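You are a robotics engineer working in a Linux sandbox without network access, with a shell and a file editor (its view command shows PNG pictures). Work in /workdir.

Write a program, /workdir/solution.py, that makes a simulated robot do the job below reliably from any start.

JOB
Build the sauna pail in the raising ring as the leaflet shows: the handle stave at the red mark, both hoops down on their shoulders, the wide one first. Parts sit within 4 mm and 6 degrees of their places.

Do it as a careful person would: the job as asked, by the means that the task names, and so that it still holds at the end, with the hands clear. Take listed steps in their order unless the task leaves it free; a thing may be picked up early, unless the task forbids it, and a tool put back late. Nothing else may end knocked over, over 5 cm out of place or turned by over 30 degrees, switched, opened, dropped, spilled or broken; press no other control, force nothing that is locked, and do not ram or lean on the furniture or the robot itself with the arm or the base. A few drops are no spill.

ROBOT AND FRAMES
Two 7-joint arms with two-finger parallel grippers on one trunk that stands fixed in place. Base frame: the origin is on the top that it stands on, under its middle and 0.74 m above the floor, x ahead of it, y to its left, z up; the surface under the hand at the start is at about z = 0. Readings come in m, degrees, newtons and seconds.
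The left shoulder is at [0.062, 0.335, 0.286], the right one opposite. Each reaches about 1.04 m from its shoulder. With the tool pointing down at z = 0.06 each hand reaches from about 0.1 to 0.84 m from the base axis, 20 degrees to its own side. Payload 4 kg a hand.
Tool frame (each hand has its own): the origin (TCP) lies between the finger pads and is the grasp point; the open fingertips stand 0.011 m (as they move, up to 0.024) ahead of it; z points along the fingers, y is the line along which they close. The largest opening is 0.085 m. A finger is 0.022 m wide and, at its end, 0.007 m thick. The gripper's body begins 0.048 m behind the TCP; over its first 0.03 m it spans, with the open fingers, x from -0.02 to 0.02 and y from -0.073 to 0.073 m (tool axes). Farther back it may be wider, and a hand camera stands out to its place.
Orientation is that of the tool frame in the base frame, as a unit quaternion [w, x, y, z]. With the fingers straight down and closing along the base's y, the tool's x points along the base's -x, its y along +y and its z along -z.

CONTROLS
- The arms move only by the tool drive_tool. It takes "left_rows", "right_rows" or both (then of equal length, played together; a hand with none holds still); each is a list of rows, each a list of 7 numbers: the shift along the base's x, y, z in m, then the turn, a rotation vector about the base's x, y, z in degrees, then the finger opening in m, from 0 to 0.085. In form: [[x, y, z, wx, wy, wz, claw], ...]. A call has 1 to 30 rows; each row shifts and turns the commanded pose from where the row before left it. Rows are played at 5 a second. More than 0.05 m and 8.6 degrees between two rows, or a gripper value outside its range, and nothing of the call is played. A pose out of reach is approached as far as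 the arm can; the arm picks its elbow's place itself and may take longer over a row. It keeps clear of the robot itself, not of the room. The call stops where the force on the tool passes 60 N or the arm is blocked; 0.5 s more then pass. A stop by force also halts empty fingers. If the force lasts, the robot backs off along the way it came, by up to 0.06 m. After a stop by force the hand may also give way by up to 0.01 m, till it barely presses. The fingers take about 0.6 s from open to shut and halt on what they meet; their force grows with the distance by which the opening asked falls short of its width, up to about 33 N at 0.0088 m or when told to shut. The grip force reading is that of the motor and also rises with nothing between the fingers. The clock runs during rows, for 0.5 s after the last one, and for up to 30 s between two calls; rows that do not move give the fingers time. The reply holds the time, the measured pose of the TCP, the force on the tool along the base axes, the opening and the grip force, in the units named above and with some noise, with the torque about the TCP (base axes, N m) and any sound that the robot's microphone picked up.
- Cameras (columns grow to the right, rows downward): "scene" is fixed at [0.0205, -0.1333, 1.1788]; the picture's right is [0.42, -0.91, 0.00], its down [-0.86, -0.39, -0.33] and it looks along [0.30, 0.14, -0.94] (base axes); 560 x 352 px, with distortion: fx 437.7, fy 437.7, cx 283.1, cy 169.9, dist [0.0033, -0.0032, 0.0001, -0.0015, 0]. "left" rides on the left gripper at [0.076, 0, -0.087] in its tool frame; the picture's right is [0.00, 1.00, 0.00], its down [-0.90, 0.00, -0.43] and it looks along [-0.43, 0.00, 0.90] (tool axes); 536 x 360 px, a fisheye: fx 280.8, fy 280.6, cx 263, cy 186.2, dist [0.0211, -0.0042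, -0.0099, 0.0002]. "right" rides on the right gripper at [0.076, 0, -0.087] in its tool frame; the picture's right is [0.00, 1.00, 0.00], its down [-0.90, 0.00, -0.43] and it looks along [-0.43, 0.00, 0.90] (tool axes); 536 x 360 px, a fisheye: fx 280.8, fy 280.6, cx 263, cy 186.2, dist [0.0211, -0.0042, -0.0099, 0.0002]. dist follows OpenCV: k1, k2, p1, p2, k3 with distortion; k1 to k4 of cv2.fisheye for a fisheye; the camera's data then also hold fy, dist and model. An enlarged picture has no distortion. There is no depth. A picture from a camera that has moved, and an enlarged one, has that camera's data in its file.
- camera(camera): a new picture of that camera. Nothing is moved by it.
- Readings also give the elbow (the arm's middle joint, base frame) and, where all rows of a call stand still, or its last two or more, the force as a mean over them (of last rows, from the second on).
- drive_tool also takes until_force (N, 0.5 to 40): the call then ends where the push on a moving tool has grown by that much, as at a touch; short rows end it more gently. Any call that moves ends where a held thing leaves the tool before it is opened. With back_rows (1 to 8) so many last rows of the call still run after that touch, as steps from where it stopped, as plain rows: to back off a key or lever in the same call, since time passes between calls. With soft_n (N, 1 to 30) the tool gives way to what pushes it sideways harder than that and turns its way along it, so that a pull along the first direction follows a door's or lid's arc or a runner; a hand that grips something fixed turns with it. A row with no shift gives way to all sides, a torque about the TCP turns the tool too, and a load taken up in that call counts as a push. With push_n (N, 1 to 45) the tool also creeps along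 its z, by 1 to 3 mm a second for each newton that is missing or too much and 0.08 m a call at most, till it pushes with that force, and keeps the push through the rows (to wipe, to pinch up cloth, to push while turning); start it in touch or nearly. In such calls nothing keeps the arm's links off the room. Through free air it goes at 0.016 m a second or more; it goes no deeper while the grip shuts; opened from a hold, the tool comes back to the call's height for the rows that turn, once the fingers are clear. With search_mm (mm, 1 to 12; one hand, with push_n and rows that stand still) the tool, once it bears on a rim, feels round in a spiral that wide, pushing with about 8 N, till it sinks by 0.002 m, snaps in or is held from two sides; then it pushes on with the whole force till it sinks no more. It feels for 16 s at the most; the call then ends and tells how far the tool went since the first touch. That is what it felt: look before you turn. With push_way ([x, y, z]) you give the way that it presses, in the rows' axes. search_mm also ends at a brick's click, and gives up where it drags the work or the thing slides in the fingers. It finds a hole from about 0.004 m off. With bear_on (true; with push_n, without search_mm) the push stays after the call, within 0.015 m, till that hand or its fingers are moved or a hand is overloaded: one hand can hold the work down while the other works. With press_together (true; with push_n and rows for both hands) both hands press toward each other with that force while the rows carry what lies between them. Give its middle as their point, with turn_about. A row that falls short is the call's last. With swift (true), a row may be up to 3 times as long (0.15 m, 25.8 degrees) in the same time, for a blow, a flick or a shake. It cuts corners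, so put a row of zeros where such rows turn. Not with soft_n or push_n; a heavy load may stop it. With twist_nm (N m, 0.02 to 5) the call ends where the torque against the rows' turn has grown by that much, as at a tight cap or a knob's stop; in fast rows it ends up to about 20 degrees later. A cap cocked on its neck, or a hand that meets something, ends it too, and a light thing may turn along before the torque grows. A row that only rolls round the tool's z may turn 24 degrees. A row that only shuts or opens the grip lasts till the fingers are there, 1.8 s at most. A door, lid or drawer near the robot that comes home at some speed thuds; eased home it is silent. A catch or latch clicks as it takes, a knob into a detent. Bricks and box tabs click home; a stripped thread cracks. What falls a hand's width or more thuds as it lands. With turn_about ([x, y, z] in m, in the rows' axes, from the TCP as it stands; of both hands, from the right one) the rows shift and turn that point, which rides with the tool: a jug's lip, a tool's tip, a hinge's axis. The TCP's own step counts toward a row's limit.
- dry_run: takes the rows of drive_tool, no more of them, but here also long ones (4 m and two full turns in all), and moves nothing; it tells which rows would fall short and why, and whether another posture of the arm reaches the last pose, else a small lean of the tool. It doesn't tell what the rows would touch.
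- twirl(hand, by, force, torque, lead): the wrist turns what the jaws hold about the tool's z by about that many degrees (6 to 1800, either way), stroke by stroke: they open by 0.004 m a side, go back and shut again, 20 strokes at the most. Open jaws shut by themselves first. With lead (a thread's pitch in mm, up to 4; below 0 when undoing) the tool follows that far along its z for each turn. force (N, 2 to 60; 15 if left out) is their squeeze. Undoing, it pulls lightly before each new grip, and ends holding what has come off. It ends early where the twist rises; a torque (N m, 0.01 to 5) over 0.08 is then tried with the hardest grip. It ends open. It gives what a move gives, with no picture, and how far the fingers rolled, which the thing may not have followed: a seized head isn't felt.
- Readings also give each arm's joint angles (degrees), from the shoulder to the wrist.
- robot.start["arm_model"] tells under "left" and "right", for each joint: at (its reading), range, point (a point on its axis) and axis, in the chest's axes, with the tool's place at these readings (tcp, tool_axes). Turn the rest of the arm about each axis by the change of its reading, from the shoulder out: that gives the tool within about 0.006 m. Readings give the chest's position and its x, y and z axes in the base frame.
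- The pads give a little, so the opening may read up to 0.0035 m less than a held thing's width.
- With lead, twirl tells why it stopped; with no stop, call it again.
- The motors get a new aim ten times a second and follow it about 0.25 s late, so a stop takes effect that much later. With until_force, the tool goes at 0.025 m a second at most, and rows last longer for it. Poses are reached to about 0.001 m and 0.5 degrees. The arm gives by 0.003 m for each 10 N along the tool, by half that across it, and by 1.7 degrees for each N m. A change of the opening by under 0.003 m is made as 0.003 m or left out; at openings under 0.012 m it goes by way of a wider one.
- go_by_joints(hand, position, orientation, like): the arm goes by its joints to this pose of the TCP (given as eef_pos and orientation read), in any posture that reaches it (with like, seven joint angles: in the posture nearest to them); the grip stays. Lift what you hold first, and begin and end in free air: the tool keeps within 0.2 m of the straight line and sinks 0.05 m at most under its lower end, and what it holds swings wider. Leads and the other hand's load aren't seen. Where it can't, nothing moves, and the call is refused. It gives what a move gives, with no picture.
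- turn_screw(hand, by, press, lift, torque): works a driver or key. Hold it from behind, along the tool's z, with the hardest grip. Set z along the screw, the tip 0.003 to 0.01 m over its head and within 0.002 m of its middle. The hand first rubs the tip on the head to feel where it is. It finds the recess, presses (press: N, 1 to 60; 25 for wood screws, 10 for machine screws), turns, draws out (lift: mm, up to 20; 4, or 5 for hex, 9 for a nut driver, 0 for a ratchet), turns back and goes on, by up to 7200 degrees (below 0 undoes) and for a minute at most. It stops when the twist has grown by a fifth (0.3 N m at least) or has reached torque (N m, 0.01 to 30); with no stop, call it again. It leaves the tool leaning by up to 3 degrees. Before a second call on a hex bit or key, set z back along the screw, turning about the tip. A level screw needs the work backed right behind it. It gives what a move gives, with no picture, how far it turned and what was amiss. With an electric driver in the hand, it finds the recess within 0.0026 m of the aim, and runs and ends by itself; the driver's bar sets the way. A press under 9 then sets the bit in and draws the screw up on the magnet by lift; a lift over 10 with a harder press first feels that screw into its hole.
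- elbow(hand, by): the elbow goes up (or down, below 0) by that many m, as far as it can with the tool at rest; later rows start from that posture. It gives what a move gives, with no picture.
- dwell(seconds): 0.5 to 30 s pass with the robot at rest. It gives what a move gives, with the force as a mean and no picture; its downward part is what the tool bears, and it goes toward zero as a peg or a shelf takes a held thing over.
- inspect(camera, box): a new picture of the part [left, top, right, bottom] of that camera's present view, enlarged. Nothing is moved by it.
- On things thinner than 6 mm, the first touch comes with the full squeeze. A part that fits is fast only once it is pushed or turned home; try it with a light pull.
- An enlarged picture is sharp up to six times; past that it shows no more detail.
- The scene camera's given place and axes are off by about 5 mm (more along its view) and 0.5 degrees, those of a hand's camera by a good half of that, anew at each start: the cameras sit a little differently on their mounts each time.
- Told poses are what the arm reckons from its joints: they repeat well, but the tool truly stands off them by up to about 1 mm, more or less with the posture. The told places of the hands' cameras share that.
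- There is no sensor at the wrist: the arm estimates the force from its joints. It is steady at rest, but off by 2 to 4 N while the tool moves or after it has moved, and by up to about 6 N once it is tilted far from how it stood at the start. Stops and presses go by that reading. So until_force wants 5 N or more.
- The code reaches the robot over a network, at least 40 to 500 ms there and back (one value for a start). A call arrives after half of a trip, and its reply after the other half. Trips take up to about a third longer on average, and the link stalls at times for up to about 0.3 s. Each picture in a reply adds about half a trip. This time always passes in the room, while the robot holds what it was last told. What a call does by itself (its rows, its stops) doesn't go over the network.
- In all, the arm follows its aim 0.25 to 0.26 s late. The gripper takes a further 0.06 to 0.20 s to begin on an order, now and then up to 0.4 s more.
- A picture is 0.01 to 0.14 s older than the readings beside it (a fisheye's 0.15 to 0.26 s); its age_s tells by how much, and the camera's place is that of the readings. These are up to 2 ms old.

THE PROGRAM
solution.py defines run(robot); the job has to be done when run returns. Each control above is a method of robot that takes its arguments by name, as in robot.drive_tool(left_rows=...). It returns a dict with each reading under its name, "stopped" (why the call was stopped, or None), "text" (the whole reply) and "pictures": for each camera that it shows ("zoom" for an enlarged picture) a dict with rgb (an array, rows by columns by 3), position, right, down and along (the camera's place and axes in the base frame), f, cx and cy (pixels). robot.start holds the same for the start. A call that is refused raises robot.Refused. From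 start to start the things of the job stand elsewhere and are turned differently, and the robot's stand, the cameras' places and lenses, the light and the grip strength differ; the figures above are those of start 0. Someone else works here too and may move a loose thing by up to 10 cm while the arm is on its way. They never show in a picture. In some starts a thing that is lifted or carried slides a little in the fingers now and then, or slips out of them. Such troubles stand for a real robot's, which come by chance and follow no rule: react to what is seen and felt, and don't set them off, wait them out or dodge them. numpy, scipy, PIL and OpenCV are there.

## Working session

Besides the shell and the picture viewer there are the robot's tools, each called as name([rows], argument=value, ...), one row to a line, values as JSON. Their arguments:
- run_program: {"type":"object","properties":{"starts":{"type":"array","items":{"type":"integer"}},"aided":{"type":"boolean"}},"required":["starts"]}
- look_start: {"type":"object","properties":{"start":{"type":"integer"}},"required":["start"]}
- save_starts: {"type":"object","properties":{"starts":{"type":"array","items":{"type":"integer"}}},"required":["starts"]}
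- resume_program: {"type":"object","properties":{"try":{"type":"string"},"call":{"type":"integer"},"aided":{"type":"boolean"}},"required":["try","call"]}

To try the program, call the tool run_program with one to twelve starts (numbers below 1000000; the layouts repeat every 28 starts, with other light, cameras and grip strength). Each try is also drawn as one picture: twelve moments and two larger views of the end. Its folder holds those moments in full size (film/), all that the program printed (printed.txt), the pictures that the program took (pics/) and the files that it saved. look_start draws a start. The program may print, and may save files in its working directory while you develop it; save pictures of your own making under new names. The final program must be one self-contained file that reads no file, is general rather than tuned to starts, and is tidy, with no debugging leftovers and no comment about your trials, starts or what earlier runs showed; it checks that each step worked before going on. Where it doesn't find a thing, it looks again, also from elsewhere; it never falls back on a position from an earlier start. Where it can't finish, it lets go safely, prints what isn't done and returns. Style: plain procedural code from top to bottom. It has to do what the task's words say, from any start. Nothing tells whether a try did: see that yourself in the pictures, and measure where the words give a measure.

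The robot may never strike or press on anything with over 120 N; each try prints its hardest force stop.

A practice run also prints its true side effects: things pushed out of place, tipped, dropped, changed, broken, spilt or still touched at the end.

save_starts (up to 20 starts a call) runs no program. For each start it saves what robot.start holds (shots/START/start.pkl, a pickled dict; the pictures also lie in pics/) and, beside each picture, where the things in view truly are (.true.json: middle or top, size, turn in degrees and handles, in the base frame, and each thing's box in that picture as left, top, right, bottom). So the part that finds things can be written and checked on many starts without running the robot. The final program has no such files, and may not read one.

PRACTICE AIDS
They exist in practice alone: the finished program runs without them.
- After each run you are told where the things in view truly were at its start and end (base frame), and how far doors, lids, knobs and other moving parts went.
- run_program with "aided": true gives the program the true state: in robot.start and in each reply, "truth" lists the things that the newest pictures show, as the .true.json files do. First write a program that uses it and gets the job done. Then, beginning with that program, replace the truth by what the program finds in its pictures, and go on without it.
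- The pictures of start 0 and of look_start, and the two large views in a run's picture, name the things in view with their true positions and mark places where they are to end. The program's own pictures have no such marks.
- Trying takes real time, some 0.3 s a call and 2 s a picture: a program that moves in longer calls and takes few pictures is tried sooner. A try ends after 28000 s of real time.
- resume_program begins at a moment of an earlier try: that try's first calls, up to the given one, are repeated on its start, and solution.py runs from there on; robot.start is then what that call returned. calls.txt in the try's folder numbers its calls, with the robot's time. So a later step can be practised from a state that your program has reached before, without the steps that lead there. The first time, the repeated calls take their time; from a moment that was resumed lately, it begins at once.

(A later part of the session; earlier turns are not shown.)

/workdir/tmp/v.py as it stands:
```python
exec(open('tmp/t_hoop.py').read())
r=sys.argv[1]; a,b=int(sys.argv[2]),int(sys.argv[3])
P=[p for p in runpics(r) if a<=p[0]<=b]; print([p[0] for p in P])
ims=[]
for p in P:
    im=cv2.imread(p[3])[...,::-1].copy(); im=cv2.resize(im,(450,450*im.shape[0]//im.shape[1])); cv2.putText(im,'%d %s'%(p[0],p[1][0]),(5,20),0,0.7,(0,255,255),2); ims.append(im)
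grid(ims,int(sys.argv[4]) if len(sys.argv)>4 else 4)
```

run_program(starts=[29,30,31,33,35,36,41,37,39,56,60,66], aided=true)

```text
start 29: the program ran to its end; ended at 3324 s after 1011 calls; force stops 0; side effects: none; picture: runs/011_start29/film.png
truly, at the start (base frame, m): handle stave middle [0.318, 0.658, 0.005], turned 15.0 degrees; pail stave middle [0.235, 0.546, 0.066], turned 90.0 degrees; pail stave middle [0.235, 0.5, 0.066], turned 90.0 degrees; pail stave middle [0.235, 0.454, 0.066], turned 90.0 degrees; pail stave middle [0.192, 0.406, 0.028], turned 177.0 degrees; pail stave middle [0.375, 0.218, 0.006], turned 96.0 degrees; pail stave middle [0.245, 0.054, 0.007], turned -23.0 degrees; pail stave middle [0.323, 0.036, 0.007], turned 175.0 degrees; pail stave middle [0.324, -0.046, 0.007], turned -163.0 degrees; pail stave middle [0.235, -0.143, 0.066], turned -90.0 degrees; pail stave middle [0.235, -0.189, 0.066], turned -90.0 degrees; wide hoop middle [0.388, 0.508, 0.011], turned 93.0 degrees; narrow hoop middle [0.441, -0.144, 0.007], turned 162.0 degrees; leaflet middle [0.525, 0.194, 0.133], turned -86.0 degrees
truly, at the end (base frame, m): handle stave middle [0.286, 0.19, 0.106], turned 0.0 degrees; pail stave middle [0.277, 0.227, 0.07], turned 33.0 degrees; pail stave middle [0.176, 0.241, 0.07], turned 131.0 degrees; pail stave middle [0.248, 0.251, 0.07], turned 65.0 degrees; pail stave middle [0.247, 0.128, 0.07], turned -65.0 degrees; pail stave middle [0.209, 0.124, 0.07], turned -99.0 degrees; pail stave middle [0.21, 0.256, 0.07], turned 98.0 degrees; pail stave middle [0.175, 0.14, 0.07], turned -132.0 degrees; pail stave middle [0.277, 0.154, 0.07], turned -32.0 degrees; pail stave middle [0.155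, 0.172, 0.07], turned -163.0 degrees; pail stave middle [0.155, 0.21, 0.07], turned 163.0 degrees; wide hoop middle [0.388, 0.508, 0.011], turned 93.0 degrees; narrow hoop middle [0.441, -0.144, 0.007], turned 162.0 degrees
Setback: the left hand did not lift its part
Setback: a stave is not where it was seen
Setback: the left hand did not lift its part
Setback: a part is no longer where it was measured
Setback: a part is no longer where it was measured
Setback: a part is no longer where it was measured
Setback: a stave does not stand in its place
Setback: no stave for the next place is to be seen
Setback: no stave for the next place is to be seen
Setback: no stave for the next place is to be seen
Setback: no stave for the next place is to be seen
Setback: no stave for the next place is to be seen
Setback: no stave for the next place is to be seen
Setback: no stave for the next place is to be seen
Setback: no stave for the next place is to be seen
seated 10 hoops 0 setbacks 9 clock 3324.0 calls 1011

start 30: the program ran to its end; ended at 1574 s after 512 calls; force stops 0; side effects: none; picture: runs/011_start30/film.png
truly, at the start (base frame, m): handle stave middle [0.37, 0.655, 0.005], turned 60.0 degrees; pail stave middle [0.379, 0.552, 0.027], turned 0.0 degrees; pail stave middle [0.335, 0.45, 0.066], turned 90.0 degrees; pail stave middle [0.25, 0.412, 0.007], turned 17.0 degrees; pail stave middle [0.272, 0.325, 0.007], turned 123.0 degrees; pail stave middle [0.335, 0.312, 0.066], turned 90.0 degrees; pail stave middle [0.266, -0.004, 0.007], turned 142.0 degrees; pail stave middle [0.171, 0.008, 0.006], turned -110.0 degrees; pail stave middle [0.263, -0.065, 0.013], turned -90.0 degrees; pail stave middle [0.241, -0.266, 0.007], turned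 72.0 degrees; pail stave middle [0.141, -0.198, 0.007], turned 0.0 degrees; wide hoop middle [0.525, 0.475, 0.011], turned 101.0 degrees; narrow hoop middle [0.515, -0.229, 0.007], turned -165.0 degrees; leaflet middle [0.602, 0.128, 0.133], turned -88.0 degrees
truly, at the end (base frame, m): handle stave middle [0.387, 0.141, 0.106], turned 0.0 degrees; pail stave middle [0.276, 0.09, 0.07], turned -131.0 degrees; pail stave middle [0.347, 0.201, 0.07], turned 66.0 degrees; pail stave middle [0.377, 0.104, 0.07], turned -33.0 degrees; pail stave middle [0.31, 0.206, 0.07], turned 98.0 degrees; pail stave middle [0.376, 0.176, 0.07], turned 33.0 degrees; pail stave middle [0.256, 0.122, 0.07], turned -164.0 degrees; pail stave middle [0.276, 0.191, 0.07], turned 130.0 degrees; pail stave middle [0.256, 0.159, 0.07], turned 164.0 degrees; pail stave middle [0.348, 0.079, 0.07], turned -66.0 degrees; pail stave middle [0.31, 0.074, 0.07], turned -98.0 degrees; wide hoop middle [0.32, 0.141, 0.053], turned 143.0 degrees; narrow hoop middle [0.32, 0.14, 0.103], turned -110.0 degrees
The pail is built.
seated 11 hoops 2 setbacks 0 clock 1573.4 calls 512

start 31: the program ran to its end; ended at 1832 s after 586 calls; force stops 0; side effects: none; picture: runs/011_start31/film.png
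truly, at the start (base frame, m): handle stave middle [0.471, 0.385, 0.007], turned 171.0 degrees; pail stave middle [0.412, 0.258, 0.006], turned 89.0 degrees; pail stave middle [0.266, 0.229, 0.007], turned -34.0 degrees; pail stave middle [0.335, 0.204, 0.066], turned 90.0 degrees; pail stave middle [0.451, 0.132, 0.007], turned -75.0 degrees; pail stave middle [0.318, 0.072, 0.007], turned 132.0 degrees; pail stave middle [0.232, -0.235, 0.007], turned -177.0 degrees; pail stave middle [0.335, -0.301, 0.066], turned -90.0 degrees; pail stave middle [0.335, -0.347, 0.066], turned -90.0 degrees; pail stave middle [0.335, -0.393, 0.066], turned -90.0 degrees; pail stave middle [0.151, -0.343, 0.007], turned 42.0 degrees; wide hoop middle [0.549, 0.255, 0.011], turned -174.0 degrees; narrow hoop middle [0.498, -0.383, 0.007], turned 166.0 degrees; leaflet middle [0.649, -0.06, 0.133], turned -90.0 degrees
truly, at the end (base frame, m): handle stave middle [0.386, -0.059, 0.106], turned 0.0 degrees; pail stave middle [0.311, -0.126, 0.07], turned -98.0 degrees; pail stave middle [0.348, -0.121, 0.07], turned -65.0 degrees; pail stave middle [0.348, 0.002, 0.07], turned 66.0 degrees; pail stave middle [0.277, -0.111, 0.07], turned -131.0 degrees; pail stave middle [0.376, -0.023, 0.07], turned 33.0 degrees; pail stave middle [0.256, -0.079, 0.07], turned -164.0 degrees; pail stave middle [0.256, -0.041, 0.07], turned 163.0 degrees; pail stave middle [0.311, 0.006, 0.07], turned 98.0 degrees; pail stave middle [0.276, -0.009, 0.07], turned 131.0 degrees; pail stave middle [0.376, -0.096, 0.07], turned -33.0 degrees; wide hoop middle [0.32, -0.061, 0.053], turned 110.0 degrees; narrow hoop middle [0.32, -0.06, 0.103], turned -166.0 degrees
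Setback: a part is no longer where it was measured
Setback: the right hand did not lift its part
The pail is built.
seated 11 hoops 2 setbacks 0 clock 1831.7 calls 586

start 33: the program ran to its end; ended at 2248 s after 652 calls; force stops 0; side effects: none; picture: runs/011_start33/film.png
truly, at the start (base frame, m): handle stave middle [0.299, 0.393, 0.005], turned -156.0 degrees; pail stave middle [0.085, 0.176, 0.006], turned 4.0 degrees; pail stave middle [0.356, 0.144, 0.006], turned -79.0 degrees; pail stave middle [0.223, 0.168, 0.023], turned -179.0 degrees; pail stave middle [0.191, 0.081, 0.007], turned 66.0 degrees; pail stave middle [0.246, -0.006, 0.034], turned 98.0 degrees; pail stave middle [0.408, -0.233, 0.007], turned 107.0 degrees; pail stave middle [0.263, -0.296, 0.032], turned -147.0 degrees; pail stave middle [0.285, -0.397, 0.066], turned -90.0 degrees; pail stave middle [0.228, -0.434, 0.007], turned -136.0 degrees; pail stave middle [0.378, -0.555, 0.007], turned 49.0 degrees; wide hoop middle [0.451, 0.22, 0.011], turned -113.0 degrees; narrow hoop middle [0.438, -0.418, 0.007], turned -96.0 degrees; leaflet middle [0.599, -0.11, 0.133], turned -90.0 degrees
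truly, at the end (base frame, m): handle stave middle [0.336, -0.11, 0.106], turned 0.0 degrees; pail stave middle [0.205, -0.128, 0.07], turned -164.0 degrees; pail stave middle [0.226, -0.161, 0.07], turned -131.0 degrees; pail stave middle [0.205, -0.091, 0.07], turned 163.0 degrees; pail stave middle [0.298, -0.172, 0.07], turned -65.0 degrees; pail stave middle [0.327, -0.074, 0.07], turned 32.0 degrees; pail stave middle [0.261, -0.043, 0.07], turned 98.0 degrees; pail stave middle [0.226, -0.059, 0.07], turned 131.0 degrees; pail stave middle [0.299, -0.049, 0.07], turned 66.0 degrees; pail stave middle [0.326, -0.147, 0.07], turned -33.0 degrees; pail stave middle [0.26, -0.176, 0.07], turned -98.0 degrees; wide hoop middle [0.271, -0.11, 0.053], turned 169.0 degrees; narrow hoop middle [0.269, -0.11, 0.103], turned -25.0 degrees
Setback: the left hand does not hold its part as it should
Setback: the right hand does not hold its part as it should
The pail is built.
seated 11 hoops 2 setbacks 0 clock 2247.5 calls 652

start 35: the program ran to its end; ended at 2208 s after 701 calls; force stops 0; side effects: none; picture: runs/011_start35/film.png
truly, at the start (base frame, m): handle stave middle [0.322, 0.412, 0.005], turned 120.0 degrees; pail stave middle [0.311, 0.354, 0.032], turned 179.0 degrees; pail stave middle [0.262, 0.273, 0.007], turned 111.0 degrees; pail stave middle [0.335, 0.204, 0.066], turned 90.0 degrees; pail stave middle [0.272, 0.164, 0.007], turned -143.0 degrees; pail stave middle [0.469, 0.01, 0.007], turned -136.0 degrees; pail stave middle [0.421, -0.218, 0.007], turned -140.0 degrees; pail stave middle [0.335, -0.301, 0.066], turned -90.0 degrees; pail stave middle [0.335, -0.347, 0.066], turned -90.0 degrees; pail stave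 middle [0.265, -0.382, 0.007], turned -62.0 degrees; pail stave middle [0.239, -0.515, 0.007], turned 148.0 degrees; wide hoop middle [0.548, 0.313, 0.011], turned 127.0 degrees; narrow hoop middle [0.518, -0.392, 0.007], turned -75.0 degrees; leaflet middle [0.642, -0.057, 0.133], turned -91.0 degrees
truly, at the end (base frame, m): handle stave middle [0.386, -0.06, 0.106], turned 0.0 degrees; pail stave middle [0.256, -0.079, 0.07], turned -164.0 degrees; pail stave middle [0.348, -0.121, 0.07], turned -65.0 degrees; pail stave middle [0.276, -0.009, 0.07], turned 131.0 degrees; pail stave middle [0.311, -0.127, 0.07], turned -98.0 degrees; pail stave middle [0.376, -0.024, 0.07], turned 32.0 degrees; pail stave middle [0.255, -0.041, 0.07], turned 164.0 degrees; pail stave middle [0.311, 0.006, 0.07], turned 98.0 degrees; pail stave middle [0.348, 0.001, 0.07], turned 65.0 degrees; pail stave middle [0.376, -0.096, 0.07], turned -33.0 degrees; pail stave middle [0.277, -0.11, 0.07], turned -131.0 degrees; wide hoop middle [0.32, -0.06, 0.053], turned 109.0 degrees; narrow hoop middle [0.319, -0.06, 0.103], turned 3.0 degrees
Setback: the right hand did not lift its part
Setback: the left hand did not lift its part
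Setback: the left hand does not hold its part as it should
The pail is built.
seated 11 hoops 2 setbacks 0 clock 2207.9 calls 701

start 36: the program ran to its end; ended at 2166 s after 656 calls; force stops 0; side effects: none; picture: runs/011_start36/film.png
truly, at the start (base frame, m): handle stave middle [0.214, 0.379, 0.005], turned 75.0 degrees; pail stave middle [0.285, 0.346, 0.066], turned 90.0 degrees; pail stave middle [0.285, 0.3, 0.066], turned 90.0 degrees; pail stave middle [0.191, 0.245, 0.007], turned 88.0 degrees; pail stave middle [0.285, 0.208, 0.066], turned 90.0 degrees; pail stave middle [0.202, 0.185, 0.007], turned -165.0 degrees; pail stave middle [0.192, -0.147, 0.006], turned -52.0 degrees; pail stave middle [0.191, -0.262, 0.007], turned 157.0 degrees; pail stave middle [0.203, -0.269, 0.017], turned -67.0 degrees; pail stave middle [0.187, -0.382, 0.007], turned -14.0 degrees; pail stave middle [0.428, -0.464, 0.007], turned 172.0 degrees; wide hoop middle [0.448, 0.329, 0.011], turned -89.0 degrees; narrow hoop middle [0.404, -0.259, 0.007], turned -96.0 degrees; leaflet middle [0.599, -0.01, 0.133], turned -90.0 degrees
truly, at the end (base frame, m): handle stave middle [0.336, -0.009, 0.106], turned 0.0 degrees; pail stave middle [0.327, 0.027, 0.07], turned 33.0 degrees; pail stave middle [0.261, 0.057, 0.07], turned 98.0 degrees; pail stave middle [0.327, -0.046, 0.07], turned -33.0 degrees; pail stave middle [0.227, 0.041, 0.07], turned 131.0 degrees; pail stave middle [0.205, -0.028, 0.07], turned -164.0 degrees; pail stave middle [0.298, 0.051, 0.07], turned 66.0 degrees; pail stave middle [0.299, -0.071, 0.07], turned -65.0 degrees; pail stave middle [0.206, 0.009, 0.07], turned 164.0 degrees; pail stave middle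 [0.225, -0.06, 0.07], turned -131.0 degrees; pail stave middle [0.26, -0.076, 0.07], turned -99.0 degrees; wide hoop middle [0.271, -0.009, 0.053], turned -92.0 degrees; narrow hoop middle [0.27, -0.01, 0.103], turned -130.0 degrees
Setback: the left hand did not lift its part
Setback: the left arm was stopped: stopped (left hand): the held thing left the tool; the commanded pose is now the measured one
The pail is built.
seated 11 hoops 2 setbacks 0 clock 2165.8 calls 656

start 41: the program ran to its end; ended at 3013 s after 826 calls; force stops 0; side effects: none; picture: runs/011_start41/film.png
truly, at the start (base frame, m): handle stave middle [0.239, 0.559, 0.033], turned 176.0 degrees; pail stave middle [0.028, 0.483, 0.007], turned 45.0 degrees; pail stave middle [0.235, 0.5, 0.066], turned 90.0 degrees; pail stave middle [0.235, 0.454, 0.066], turned 90.0 degrees; pail stave middle [0.141, 0.44, 0.007], turned 178.0 degrees; pail stave middle [0.208, 0.317, 0.006], turned -173.0 degrees; pail stave middle [0.308, 0.016, 0.007], turned -86.0 degrees; pail stave middle [0.095, -0.057, 0.007], turned 140.0 degrees; pail stave middle [0.235, -0.097, 0.066], turned -90.0 degrees; pail stave middle [0.168, -0.163, 0.007], turned -125.0 degrees; pail stave middle [0.359, -0.207, 0.006], turned -176.0 degrees; wide hoop middle [0.374, 0.537, 0.011], turned -82.0 degrees; narrow hoop middle [0.38, -0.11, 0.007], turned -90.0 degrees; leaflet middle [0.549, 0.19, 0.133], turned -90.0 degrees
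truly, at the end (base frame, m): handle stave middle [0.285, 0.188, 0.106], turned 0.0 degrees; pail stave middle [0.211, 0.123, 0.07], turned -98.0 degrees; pail stave middle [0.277, 0.226, 0.07], turned 33.0 degrees; pail stave middle [0.209, 0.256, 0.07], turned 98.0 degrees; pail stave middle [0.155, 0.172, 0.07], turned -164.0 degrees; pail stave middle [0.165, 0.318, 0.006], turned -176.0 degrees; pail stave middle [0.175, 0.24, 0.07], turned 131.0 degrees; pail stave middle [0.248, 0.129, 0.07], turned -65.0 degrees; pail stave middle [0.248, 0.251, 0.07], turned 66.0 degrees; pail stave middle [0.175, 0.14, 0.07], turned -131.0 degrees; pail stave middle [0.155, 0.209, 0.07], turned 164.0 degrees; wide hoop middle [0.374, 0.537, 0.011], turned -82.0 degrees; narrow hoop middle [0.38, -0.11, 0.007], turned -90.0 degrees
Setback: a part is no longer where it was measured
Setback: a stave can be neither taken nor slid out
Setback: a stave can be neither taken nor slid out
Setback: a stave can be neither taken nor slid out
Setback: a stave can be neither taken nor slid out
Setback: a stave can be neither taken nor slid out
Setback: a stave can be neither taken nor slid out
Not in place: 1 of the staves, the wide hoop, the narrow hoop
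seated 10 hoops 0 setbacks 16 clock 3013.1 calls 826

start 37: the program ran to its end; ended at 1830 s after 580 calls; force stops 0; side effects: none; picture: runs/011_start37/film.png
truly, at the start (base frame, m): handle stave middle [0.214, 0.315, 0.005], turned 112.0 degrees; pail stave middle [0.335, 0.296, 0.066], turned 90.0 degrees; pail stave middle [0.411, 0.327, 0.006], turned -107.0 degrees; pail stave middle [0.335, 0.204, 0.066], turned 90.0 degrees; pail stave middle [0.389, 0.182, 0.058], turned 143.0 degrees; pail stave middle [0.312, 0.069, 0.006], turned -3.0 degrees; pail stave middle [0.158, -0.133, 0.007], turned -93.0 degrees; pail stave middle [0.255, -0.281, 0.007], turned 62.0 degrees; pail stave middle [0.335, -0.347, 0.066], turned -90.0 degrees; pail stave middle [0.239, -0.367, 0.007], turned 17.0 degrees; pail stave middle [0.223, -0.506, 0.007], turned -132.0 degrees; wide hoop middle [0.536, 0.3, 0.011], turned 17.0 degrees; narrow hoop middle [0.496, -0.355, 0.007], turned -92.0 degrees; leaflet middle [0.566, -0.044, 0.133], turned -87.0 degrees
truly, at the end (base frame, m): handle stave middle [0.386, -0.059, 0.106], turned 0.0 degrees; pail stave middle [0.276, -0.009, 0.07], turned 131.0 degrees; pail stave middle [0.276, -0.11, 0.07], turned -131.0 degrees; pail stave middle [0.31, 0.007, 0.07], turned 98.0 degrees; pail stave middle [0.256, -0.04, 0.07], turned 164.0 degrees; pail stave middle [0.376, -0.023, 0.07], turned 33.0 degrees; pail stave middle [0.256, -0.078, 0.07], turned -163.0 degrees; pail stave middle [0.348, -0.121, 0.07], turned -65.0 degrees; pail stave middle [0.348, 0.001, 0.07], turned 66.0 degrees; pail stave middle [0.311, -0.126, 0.07], turned -98.0 degrees; pail stave middle [0.377, -0.096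, 0.07], turned -33.0 degrees; wide hoop middle [0.32, -0.059, 0.053], turned 22.0 degrees; narrow hoop middle [0.319, -0.061, 0.103], turned -18.0 degrees
Setback: the left hand did not lift its part
Setback: the left arm was stopped: stopped (left hand): the held thing left the tool; the commanded pose is now the measured one
The pail is built.
seated 11 hoops 2 setbacks 0 clock 1830.2 calls 580

start 39: the program ran to its end; ended at 1515 s after 495 calls; force stops 0; side effects: none; picture: runs/011_start39/film.png
truly, at the start (base frame, m): handle stave middle [0.282, 0.37, 0.005], turned 21.0 degrees; pail stave middle [0.335, 0.296, 0.066], turned 90.0 degrees; pail stave middle [0.335, 0.25, 0.066], turned 90.0 degrees; pail stave middle [0.228, 0.157, 0.006], turned 35.0 degrees; pail stave middle [0.43, 0.134, 0.007], turned -25.0 degrees; pail stave middle [0.419, 0.072, 0.007], turned 162.0 degrees; pail stave middle [0.447, -0.174, 0.007], turned 13.0 degrees; pail stave middle [0.335, -0.301, 0.066], turned -90.0 degrees; pail stave middle [0.335, -0.347, 0.066], turned -90.0 degrees; pail stave middle [0.167, -0.317, 0.007], turned -113.0 degrees; pail stave middle [0.335, -0.439, 0.066], turned -90.0 degrees; wide hoop middle [0.476, 0.314, 0.011], turned -168.0 degrees; narrow hoop middle [0.538, -0.427, 0.007], turned -106.0 degrees; leaflet middle [0.623, -0.057, 0.133], turned -92.0 degrees
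truly, at the end (base frame, m): handle stave middle [0.386, -0.06, 0.106], turned 0.0 degrees; pail stave middle [0.276, -0.009, 0.07], turned 131.0 degrees; pail stave middle [0.256, -0.042, 0.07], turned 164.0 degrees; pail stave middle [0.348, -0.121, 0.07], turned -65.0 degrees; pail stave middle [0.376, -0.096, 0.07], turned -33.0 degrees; pail stave middle [0.376, -0.024, 0.07], turned 33.0 degrees; pail stave middle [0.276, -0.111, 0.07], turned -131.0 degrees; pail stave middle [0.31, 0.006, 0.07], turned 98.0 degrees; pail stave middle [0.348, 0.001, 0.07], turned 66.0 degrees; pail stave middle [0.31, -0.126, 0.07], turned -98.0 degrees; pail stave middle [0.256, -0.079, 0.07], turned -163.0 degrees; wide hoop middle [0.321, -0.061, 0.053], turned -132.0 degrees; narrow hoop middle [0.321, -0.061, 0.103], turned -8.0 degrees
Setback: a stave is not where it was seen
The pail is built.
seated 11 hoops 2 setbacks 0 clock 1515.1 calls 495

start 56: the program ran to its end; ended at 1627 s after 497 calls; force stops 0; side effects: none; picture: runs/011_start56/film.png
truly, at the start (base frame, m): handle stave middle [0.209, 0.355, 0.005], turned 124.0 degrees; pail stave middle [0.335, 0.296, 0.066], turned 90.0 degrees; pail stave middle [0.335, 0.25, 0.066], turned 90.0 degrees; pail stave middle [0.335, 0.204, 0.066], turned 90.0 degrees; pail stave middle [0.453, 0.126, 0.007], turned 80.0 degrees; pail stave middle [0.42, 0.076, 0.007], turned -11.0 degrees; pail stave middle [0.43, -0.219, 0.007], turned 34.0 degrees; pail stave middle [0.335, -0.301, 0.066], turned -90.0 degrees; pail stave middle [0.423, -0.349, 0.007], turned -12.0 degrees; pail stave middle [0.427, -0.383, 0.019], turned -143.0 degrees; pail stave middle [0.38, -0.502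, 0.007], turned -66.0 degrees; wide hoop middle [0.516, 0.27, 0.011], turned 8.0 degrees; narrow hoop middle [0.563, -0.423, 0.007], turned 91.0 degrees; leaflet middle [0.649, -0.06, 0.133], turned -90.0 degrees
truly, at the end (base frame, m): handle stave middle [0.386, -0.059, 0.106], turned 1.0 degrees; pail stave middle [0.276, -0.01, 0.07], turned 131.0 degrees; pail stave middle [0.31, 0.007, 0.07], turned 99.0 degrees; pail stave middle [0.256, -0.041, 0.07], turned 164.0 degrees; pail stave middle [0.348, -0.12, 0.07], turned -65.0 degrees; pail stave middle [0.376, -0.024, 0.07], turned 33.0 degrees; pail stave middle [0.256, -0.079, 0.07], turned -164.0 degrees; pail stave middle [0.348, 0.001, 0.07], turned 66.0 degrees; pail stave middle [0.377, -0.096, 0.07], turned -33.0 degrees; pail stave middle [0.276, -0.11, 0.07], turned -131.0 degrees; pail stave middle [0.311, -0.126, 0.07], turned -98.0 degrees; wide hoop middle [0.32, -0.061, 0.053], turned 12.0 degrees; narrow hoop middle [0.32, -0.061, 0.103], turned 164.0 degrees
The pail is built.
seated 11 hoops 2 setbacks 0 clock 1627.2 calls 497

start 60: the program ran to its end; ended at 3302 s after 982 calls; force stops 0; side effects: none; picture: runs/011_start60/film.png
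truly, at the start (base frame, m): handle stave middle [0.316, 0.587, 0.005], turned 40.0 degrees; pail stave middle [0.272, 0.483, 0.007], turned 58.0 degrees; pail stave middle [0.352, 0.425, 0.042], turned 0.0 degrees; pail stave middle [0.251, 0.378, 0.007], turned 78.0 degrees; pail stave middle [0.335, 0.358, 0.066], turned 90.0 degrees; pail stave middle [0.301, 0.281, 0.017], turned -103.0 degrees; pail stave middle [0.225, -0.02, 0.007], turned 179.0 degrees; pail stave middle [0.335, -0.101, 0.066], turned -90.0 degrees; pail stave middle [0.335, -0.147, 0.066], turned -90.0 degrees; pail stave middle [0.128, -0.179, 0.007], turned 77.0 degrees; pail stave middle [0.342, -0.313, 0.007], turned -81.0 degrees; wide hoop middle [0.481, 0.44, 0.011], turned -90.0 degrees; narrow hoop middle [0.53, -0.24, 0.007], turned -114.0 degrees; leaflet middle [0.602, 0.126, 0.133], turned -82.0 degrees
truly, at the end (base frame, m): handle stave middle [0.402, 0.108, 0.11], turned 3.0 degrees; pail stave middle [0.341, 0.073, 0.072], turned -66.0 degrees; pail stave middle [0.253, 0.161, 0.07], turned 164.0 degrees; pail stave middle [0.252, 0.123, 0.071], turned -164.0 degrees; pail stave middle [0.308, 0.208, 0.07], turned 99.0 degrees; pail stave middle [0.375, 0.182, 0.072], turned 35.0 degrees; pail stave middle [0.374, 0.093, 0.074], turned -33.0 degrees; pail stave middle [0.274, 0.192, 0.07], turned 131.0 degrees; pail stave middle [0.345, 0.204, 0.07], turned 67.0 degrees; pail stave middle [0.303, 0.072, 0.072], turned -99.0 degrees; pail stave middle [0.27, 0.091, 0.071], turned -132.0 degrees; wide hoop middle [0.357, 0.214, 0.075], turned -127.0 degrees; narrow hoop middle [0.53, -0.24, 0.007], turned -114.0 degrees
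Setback: a part is no longer where it was measured
Setback: the left arm was stopped: stopped (left hand): the held thing left the tool; the commanded pose is now the measured one
Setback: a stave does not stand in its place
Setback: no stave for the next place is to be seen
Setback: no stave for the next place is to be seen
Setback: no stave for the next place is to be seen
Setback: no stave for the next place is to be seen
Setback: no stave for the next place is to be seen
Setback: no stave for the next place is to be seen
Setback: no stave for the next place is to be seen
Setback: no stave for the next place is to be seen
Setback: no stave for the next place is to be seen
Setback: no stave for the next place is to be seen
Setback: no stave for the next place is to be seen
Setback: no stave for the next place is to be seen
Setback: no stave for the next place is to be seen
seated 5 hoops 0 setbacks 15 clock 3301.7 calls 982

start 66: the program ran to its end; ended at 1976 s after 633 calls; force stops 0; side effects: none; picture: runs/011_start66/film.png
truly, at the start (base frame, m): handle stave middle [0.177, 0.381, 0.005], turned 40.0 degrees; pail stave middle [0.335, 0.396, 0.066], turned 90.0 degrees; pail stave middle [0.335, 0.35, 0.066], turned 90.0 degrees; pail stave middle [0.254, 0.254, 0.02], turned 172.0 degrees; pail stave middle [0.287, 0.184, 0.023], turned 130.0 degrees; pail stave middle [0.205, 0.189, 0.006], turned -60.0 degrees; pail stave middle [0.455, -0.114, 0.007], turned 93.0 degrees; pail stave middle [0.266, -0.226, 0.007], turned 83.0 degrees; pail stave middle [0.335, -0.247, 0.066], turned -90.0 degrees; pail stave middle [0.335, -0.293, 0.066], turned -90.0 degrees; pail stave middle [0.224, -0.334, 0.007], turned -126.0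 degrees; wide hoop middle [0.51, 0.363, 0.011], turned -105.0 degrees; narrow hoop middle [0.495, -0.343, 0.007], turned -34.0 degrees; leaflet middle [0.638, 0.032, 0.133], turned -88.0 degrees
truly, at the end (base frame, m): handle stave middle [0.386, 0.04, 0.106], turned 0.0 degrees; pail stave middle [0.31, 0.106, 0.07], turned 98.0 degrees; pail stave middle [0.276, 0.091, 0.07], turned 130.0 degrees; pail stave middle [0.255, 0.022, 0.07], turned -164.0 degrees; pail stave middle [0.275, -0.01, 0.07], turned -131.0 degrees; pail stave middle [0.255, 0.06, 0.07], turned 163.0 degrees; pail stave middle [0.31, -0.026, 0.07], turned -98.0 degrees; pail stave middle [0.376, 0.003, 0.07], turned -33.0 degrees; pail stave middle [0.377, 0.076, 0.07], turned 33.0 degrees; pail stave middle [0.348, 0.102, 0.07], turned 66.0 degrees; pail stave middle [0.347, -0.021, 0.07], turned -66.0 degrees; wide hoop middle [0.319, 0.041, 0.053], turned -172.0 degrees; narrow hoop middle [0.32, 0.04, 0.103], turned 55.0 degrees
Setback: a part is no longer where it was measured
Setback: the left hand does not hold its part as it should
Setback: the left hand did not lift its part
The pail is built.
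seated 11 hoops 2 setbacks 0 clock 1975.7 calls 633
```

```bash
cd /workdir; cat tools/f.sh tools/ev.sh; grep -n "SETBACK\|SOUND\|CHECKPOINT\| drag\|put_down" runs/011_start29/log.txt | cut -c1-170 | head -70
```

```text
f () 
{ 
    awk -v a=$2 -v b=$3 '/^\[/{n=substr($0,2,4)+0} n>=a&&n<=b' runs/$1/log.txt | grep -v "snap ->" | cut -c1-${4:-165}
}
#!/bin/bash
# ev.sh run from to : high level events
awk -v a=${2:-0} -v b=${3:-99999} '/^\[/{n=substr($0,2,4)+0} n>=a&&n<=b' /workdir/runs/$1/log.txt | grep -E "^\[" | grep -E "take <|SETBACK|put_down|drag|plan_handover|left the tool|SOUND|\] seat |press_hoop|study ->" | grep -v "SETBACK.*left the tool" | sed -E 's/\[pic,pic\]//; s/stopped.*left the tool.*/LEFT TOOL/; s/ +/ /g' | cut -c1-${4:-130}
39:[  36  128.0] CHECKPOINT seated 0 hoops 0
52:[  48  198.4] put_down left
81:[  69  264.5] CHECKPOINT seated 0 hoops 0
94:[  81  335.2]   !!SETBACK in take the left hand did not lift its part
119:[  98  386.0] CHECKPOINT seated 0 hoops 0
125:[ 103  431.7] drag <handle [ 0.351  0.646 -0.002] z-0.01> ns
132:[ 110  459.3] CHECKPOINT seated 0 hoops 0
175:[ 155  583.7] CHECKPOINT seated 1 hoops 0
181:[ 161  600.7] CHECKPOINT seated 1 hoops 0
186:[ 165  611.8]   !!SETBACK in study a stave is not where it was seen
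221:[ 194  696.6] CHECKPOINT seated 1 hoops 0
234:[ 206  756.6]   !!SETBACK in take the left hand did not lift its part
272:[ 239  846.4] CHECKPOINT seated 1 hoops 0
278:[ 244  887.0] CHECKPOINT seated 1 hoops 0
321:[ 285 1009.8] CHECKPOINT seated 2 hoops 0
350:[ 313 1080.8] CHECKPOINT seated 3 hoops 0
359:[ 322 1115.2]   !!SETBACK in take a part is no longer where it was measured
393:[ 342 1172.5] CHECKPOINT seated 3 hoops 0
440:[ 386 1297.5] CHECKPOINT seated 4 hoops 0
449:[ 395 1326.6]   !!SETBACK in take a part is no longer where it was measured
485:[ 415 1390.7] CHECKPOINT seated 4 hoops 0
494:[ 424 1440.0]   !!SETBACK in take a part is no longer where it was measured
530:[ 443 1499.2] CHECKPOINT seated 4 hoops 0
559:[ 471 1581.9] CHECKPOINT seated 5 hoops 0
588:[ 498 1661.7] CHECKPOINT seated 6 hoops 0
617:[ 524 1733.4] CHECKPOINT seated 7 hoops 0
658:[ 561 1837.0] CHECKPOINT seated 8 hoops 0
701:[ 604 1952.5] CHECKPOINT seated 9 hoops 0
716:[ 617 2000.6] put_down right
737:[ 640 2074.4] CHECKPOINT seated 9 hoops 0
779:[ 679 2206.8] CHECKPOINT seated 10 hoops 0
820:[ 715 2305.4] CHECKPOINT seated 11 hoops 0
879:[ 737 2366.7]   !!SETBACK in check_pail a stave does not stand in its place
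943:[ 774 2471.3] CHECKPOINT seated 10 hoops 0
944:[ 774 2471.3]   !!SETBACK in next_stave no stave for the next place is to be seen
1007:[ 812 2593.6] CHECKPOINT seated 10 hoops 0
1008:[ 812 2593.6]   !!SETBACK in next_stave no stave for the next place is to be seen
1066:[ 842 2701.6] CHECKPOINT seated 10 hoops 0
1067:[ 842 2701.6]   !!SETBACK in next_stave no stave for the next place is to be seen
1125:[ 872 2808.0] CHECKPOINT seated 10 hoops 0
1126:[ 872 2808.0]   !!SETBACK in next_stave no stave for the next place is to be seen
1189:[ 909 2930.7] CHECKPOINT seated 10 hoops 0
1190:[ 909 2930.7]   !!SETBACK in next_stave no stave for the next place is to be seen
1254:[ 946 3060.9] CHECKPOINT seated 10 hoops 0
1255:[ 946 3060.9]   !!SETBACK in next_stave no stave for the next place is to be seen
1315:[ 982 3179.3] CHECKPOINT seated 10 hoops 0
1316:[ 982 3179.3]   !!SETBACK in next_stave no stave for the next place is to be seen
1371:[1010 3289.0] CHECKPOINT seated 10 hoops 0
1372:[1010 3289.0]   !!SETBACK in next_stave no stave for the next place is to be seen
```

```bash
cd /workdir && grep -n "SETBACK\|SOUND\|CHECKPOINT\| drag\|put_down" runs/011_start60/log.txt | cut -c1-170 | head -30;  grep -n "SETBACK\|SOUND\|CHECKPOINT\| drag\|put_down" runs/011_start41/log.txt | cut -c1-170 | tail -42
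```

```text
39:[  36  102.0] CHECKPOINT seated 0 hoops 0
45:[  41  150.0] CHECKPOINT seated 0 hoops 0
88:[  85  264.3] CHECKPOINT seated 1 hoops 0
131:[ 129  379.4] CHECKPOINT seated 2 hoops 0
160:[ 156  445.5] CHECKPOINT seated 3 hoops 0
189:[ 184  513.6] CHECKPOINT seated 4 hoops 0
218:[ 209  579.4] CHECKPOINT seated 5 hoops 0
224:[ 214  594.1] CHECKPOINT seated 5 hoops 0
280:[ 282  724.5] CHECKPOINT seated 6 hoops 0
322:[ 325  841.6] CHECKPOINT seated 7 hoops 0
363:[ 363  940.5] CHECKPOINT seated 8 hoops 0
404:[ 403 1059.8] CHECKPOINT seated 9 hoops 0
445:[ 442 1156.6] CHECKPOINT seated 10 hoops 0
454:[ 450 1189.9]   !!SETBACK in take a part is no longer where it was measured
507:[ 480 1290.0] CHECKPOINT seated 10 hoops 0
559:[ 533 1451.4] CHECKPOINT seated 11 hoops 0
609:[ 557 1531.5]   !!SETBACK in slip_over the left arm was stopped: stopped (left hand): the held thing left the tool; the commanded pose is now the measured one
625:[ 572 1569.8] CHECKPOINT seated 11 hoops 0
713:[ 598 1699.5]   !!SETBACK in check_pail a stave does not stand in its place
745:[ 620 1774.8] CHECKPOINT seated 5 hoops 0
746:[ 620 1774.8]   !!SETBACK in next_stave no stave for the next place is to be seen
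778:[ 642 1868.9] CHECKPOINT seated 5 hoops 0
779:[ 642 1868.9]   !!SETBACK in next_stave no stave for the next place is to be seen
817:[ 670 1979.5] CHECKPOINT seated 5 hoops 0
818:[ 670 1979.5]   !!SETBACK in next_stave no stave for the next place is to be seen
850:[ 692 2068.8] CHECKPOINT seated 5 hoops 0
851:[ 692 2068.8]   !!SETBACK in next_stave no stave for the next place is to be seen
898:[ 726 2216.8] CHECKPOINT seated 5 hoops 0
899:[ 726 2216.8]   !!SETBACK in next_stave no stave for the next place is to be seen
941:[ 761 2364.3] CHECKPOINT seated 5 hoops 0
39:[  38  131.8] CHECKPOINT seated 0 hoops 0
80:[  75  261.9] CHECKPOINT seated 1 hoops 0
123:[ 116  375.3] CHECKPOINT seated 2 hoops 0
152:[ 142  451.2] CHECKPOINT seated 3 hoops 0
161:[ 152  482.5]   !!SETBACK in take a part is no longer where it was measured
200:[ 179  582.0] CHECKPOINT seated 3 hoops 0
229:[ 204  677.9] CHECKPOINT seated 4 hoops 0
270:[ 241  792.4] CHECKPOINT seated 5 hoops 0
313:[ 286  930.1] CHECKPOINT seated 6 hoops 0
354:[ 324 1044.4] CHECKPOINT seated 7 hoops 0
395:[ 367 1169.3] CHECKPOINT seated 8 hoops 0
438:[ 422 1328.0] CHECKPOINT seated 9 hoops 0
453:[ 438 1384.4] put_down left
473:[ 461 1457.3] CHECKPOINT seated 9 hoops 0
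514:[ 501 1590.8] CHECKPOINT seated 10 hoops 0
520:[ 507 1613.6] drag <stave [0.208 0.317 0.007] z-0.02> ns
527:[ 515 1650.4] CHECKPOINT seated 10 hoops 0
589:[ 549 1770.4] CHECKPOINT seated 10 hoops 0
595:[ 554 1821.6] drag <stave [0.166 0.317 0.007] z-0.02> ns
602:[ 562 1859.2] CHECKPOINT seated 10 hoops 0
661:[ 594 1976.2] CHECKPOINT seated 10 hoops 0
667:[ 600 2024.2] drag <stave [0.166 0.317 0.007] z-0.02> ns
674:[ 608 2062.2] CHECKPOINT seated 10 hoops 0
733:[ 641 2179.2] CHECKPOINT seated 10 hoops 0
739:[ 647 2225.0] drag <stave [0.166 0.317 0.006] z-0.01> ns
746:[ 655 2262.5] CHECKPOINT seated 10 hoops 0
752:[ 659 2276.8] drag <stave [0.164 0.317 0.006] z-0.01> ns
759:[ 666 2304.2] CHECKPOINT seated 10 hoops 0
818:[ 698 2420.6] CHECKPOINT seated 10 hoops 0
824:[ 704 2468.9] drag <stave [0.166 0.317 0.007] z-0.02> ns
831:[ 712 2506.2] CHECKPOINT seated 10 hoops 0
837:[ 716 2522.0] drag <stave [0.165 0.316 0.006] z-0.01> ns
844:[ 723 2549.4] CHECKPOINT seated 10 hoops 0
850:[ 727 2565.0] drag <stave [0.164 0.317 0.006] z-0.01> ns
857:[ 734 2592.6] CHECKPOINT seated 10 hoops 0
919:[ 766 2714.2] CHECKPOINT seated 10 hoops 0
925:[ 771 2762.0] drag <stave [0.165 0.318 0.007] z-0.01> ns
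932:[ 779 2800.0] CHECKPOINT seated 10 hoops 0
991:[ 811 2921.2] CHECKPOINT seated 10 hoops 0
997:[ 816 2969.9] drag <stave [0.165 0.317 0.007] z-0.02> ns
```

```bash
cd /workdir && . tools/f.sh; f 011_start29 700 740 150 | grep -v "drive" | cut -c1-150 | awk 'NR<75'; OMP_NUM_THREADS=1 python3 tmp/v.py 011_start29 714 738 4
```

```text
[ 701 2268.5] seat left
[ 707 2288.6]   check_grip left [pic,pic] array [0.0000,0.0100,0.0100,0.3000]
[ 707 2288.6]   check_grip -> 2.5 mm 1.0 deg truth pail stave [-0.  0.  1.] tilt 1 (mine 5) (0.4s)
[ 715 2305.4]   stands <stave [0.276 0.153 0.07 ] z1.00> [pic,pic]
[ 715 2305.4]     stands 10 0.49 [ 2.7 -0.6  0.6  0.3  0.9 -0.3]
[ 715 2305.4]   stands -> True truth pail stave [1. 1. 1.] tilt 0 (mine 4) (0.0s)
[ 715 2305.4] CHECKPOINT seated 11 hoops 0
[ 715 2305.4] check_pail
[ 722 2329.8]   stands <handle [0.287 0.189 0.07 ] z1.00> [pic,pic]
[ 722 2329.8]     stands 0 0.57 [ 1.5  3.7 -2.4  0.1  0.1  0.3]
[ 722 2329.8]   stands -> False truth handle stave [2. 1. 1.] tilt 0 (mine 4) (0.1s)
[ 722 2329.8]   stands <stave [0.276 0.225 0.07 ] z1.00> [pic,pic]
[ 722 2329.8]     stands 1 0.67 [ 2.6  0.9 -2.3 -1.1  0.7  1.2]
[ 722 2329.8]   stands -> True truth pail stave [1. 2. 1.] tilt 0 (mine 4) (0.0s)
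[ 722 2329.8]   stands <stave [0.248 0.25  0.07 ] z1.00> [pic,pic]
[ 722 2329.8]     stands 2 0.61 [ 2.1 -0.6 -1.7 -0.2  0.8 -0.3]
[ 722 2329.8]   stands -> True truth pail stave [0. 1. 1.] tilt 0 (mine 4) (0.0s)
[ 722 2329.8]   stands <stave [0.21  0.256 0.07 ] z1.00> [pic,pic]
[ 722 2329.8]     stands 3 0.57 [ 0.1 -0.7 -1.3  1.   2.4 -1. ]
[ 722 2329.8]   stands -> True truth pail stave [-0.  0.  1.] tilt 0 (mine 4) (0.0s)
[ 722 2329.8]   stands <stave [0.176 0.24  0.07 ] z1.00> [pic,pic]
[ 722 2329.8]     stands 4 0.35 [ 3.8 -3.8 -0.3 -2.9 -2.  -4.8]
[ 722 2329.8]   stands -> False truth pail stave [-0.  1.  1.] tilt 0 (mine 4) (0.0s)
[ 722 2329.8]   stands <stave [0.156 0.208 0.07 ] z1.00> [pic,pic]
[ 722 2329.8]     stands 5 0.50 [-1.7  3.6 -0.4  6.4  3.3  2. ]
[ 722 2329.8]   stands -> False truth pail stave [-1.  2.  1.] tilt 0 (mine 4) (0.0s)
[ 722 2329.8]   stands <stave [0.156 0.171 0.07 ] z1.00> [pic,pic]
[ 722 2329.8]     stands 6 0.56 [ 0.1  0.3 -3.2 -0.3  0.2  1.9]
[ 722 2329.8]   stands -> True truth pail stave [-1.  1.  1.] tilt 0 (mine 4) (0.0s)
[ 722 2329.8]   stands <stave [0.176 0.139 0.07 ] z1.00> [pic,pic]
[ 722 2329.8]     stands 7 0.28 [ 1.8  0.4 -3.3  3.5  0.3  8.1]
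[ 722 2329.8]   stands -> False truth pail stave [-1.  1.  1.] tilt 0 (mine 4) (0.0s)
[ 722 2329.8]   stands <stave [0.21  0.123 0.07 ] z1.00> [pic,pic]
[ 722 2329.8]     stands 8 0.56 [ 0.1 -1.4 -1.3 -0.2  0.2 -1.6]
[ 722 2329.8]   stands -> True truth pail stave [-1.  1.  1.] tilt 0 (mine 4) (0.0s)
[ 722 2329.8]   stands <stave [0.247 0.129 0.07 ] z1.00> [pic,pic]
[ 722 2329.8]     stands 9 0.60 [ 0.7  0.5 -1.  -0.1  0.4 -0.4]
[ 722 2329.8]   stands -> True truth pail stave [-0. -1.  1.] tilt 0 (mine 4) (0.0s)
[ 722 2329.8]   stands <stave [0.276 0.153 0.07 ] z1.00> [pic,pic]
[ 722 2329.8]     stands 10 0.48 [ 0.4  3.9 -0.2  2.2  1.5 -1.6]
[ 722 2329.8]   stands -> True truth pail stave [1. 1. 1.] tilt 0 (mine 4) (0.0s)
[ 729 2347.7]   stands <handle [0.287 0.189 0.07 ] z1.00> [pic,pic]
[ 729 2347.7]     stands 0 0.57 [ 1.9  3.4 -3.   0.4  0.   0.6]
[ 729 2347.7]   stands -> False truth handle stave [2. 1. 1.] tilt 0 (mine 4) (0.1s)
[ 729 2347.7]   stands <stave [0.176 0.24  0.07 ] z1.00> [pic,pic]
[ 729 2347.7]     stands 4 0.45 [-0.2  0.6  2.1  0.6  0.8 -0.8]
[ 729 2347.7]   stands -> True truth pail stave [-0.  1.  1.] tilt 0 (mine 4) (0.0s)
[ 729 2347.7]   stands <stave [0.156 0.208 0.07 ] z1.00> [pic,pic]
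[ 729 2347.7]     stands 5 0.48 [-2.2  4.8  2.3  5.4  2.9  0.8]
[ 729 2347.7]   stands -> False truth pail stave [-1.  2.  1.] tilt 0 (mine 4) (0.0s)
[ 729 2347.7]   stands <stave [0.176 0.139 0.07 ] z1.00> [pic,pic]
[ 729 2347.7]     stands 7 0.50 [ 1.9  0.4 -2.3 -0.1 -1.3 -1. ]
[ 729 2347.7]   stands -> True truth pail stave [-1.  1.  1.] tilt 0 (mine 4) (0.0s)
[ 737 2366.7]   stands <handle [0.287 0.189 0.07 ] z1.00> [pic,pic]
[ 737 2366.7]     stands 0 0.54 [ 1.6  5.6  0.9 -0.1  0.2  0.3]
[ 737 2366.7]   stands -> False truth handle stave [2. 1. 1.] tilt 0 (mine 4) (0.1s)
[ 737 2366.7]   stands <stave [0.156 0.208 0.07 ] z1.00> [pic,pic]
[ 737 2366.7]     stands 5 0.43 [-1.   3.7  2.   2.6  0.8  0.8]
[ 737 2366.7]   stands -> True truth pail stave [-1.  2.  1.] tilt 0 (mine 4) (0.0s)
[ 737 2366.7]   !!SETBACK in check_pail a stave does not stand in its place
[ 737 2366.7] free_hands
[ 737 2366.7] check_pail
[714, 715, 719, 722, 725, 729, 733, 737]
```

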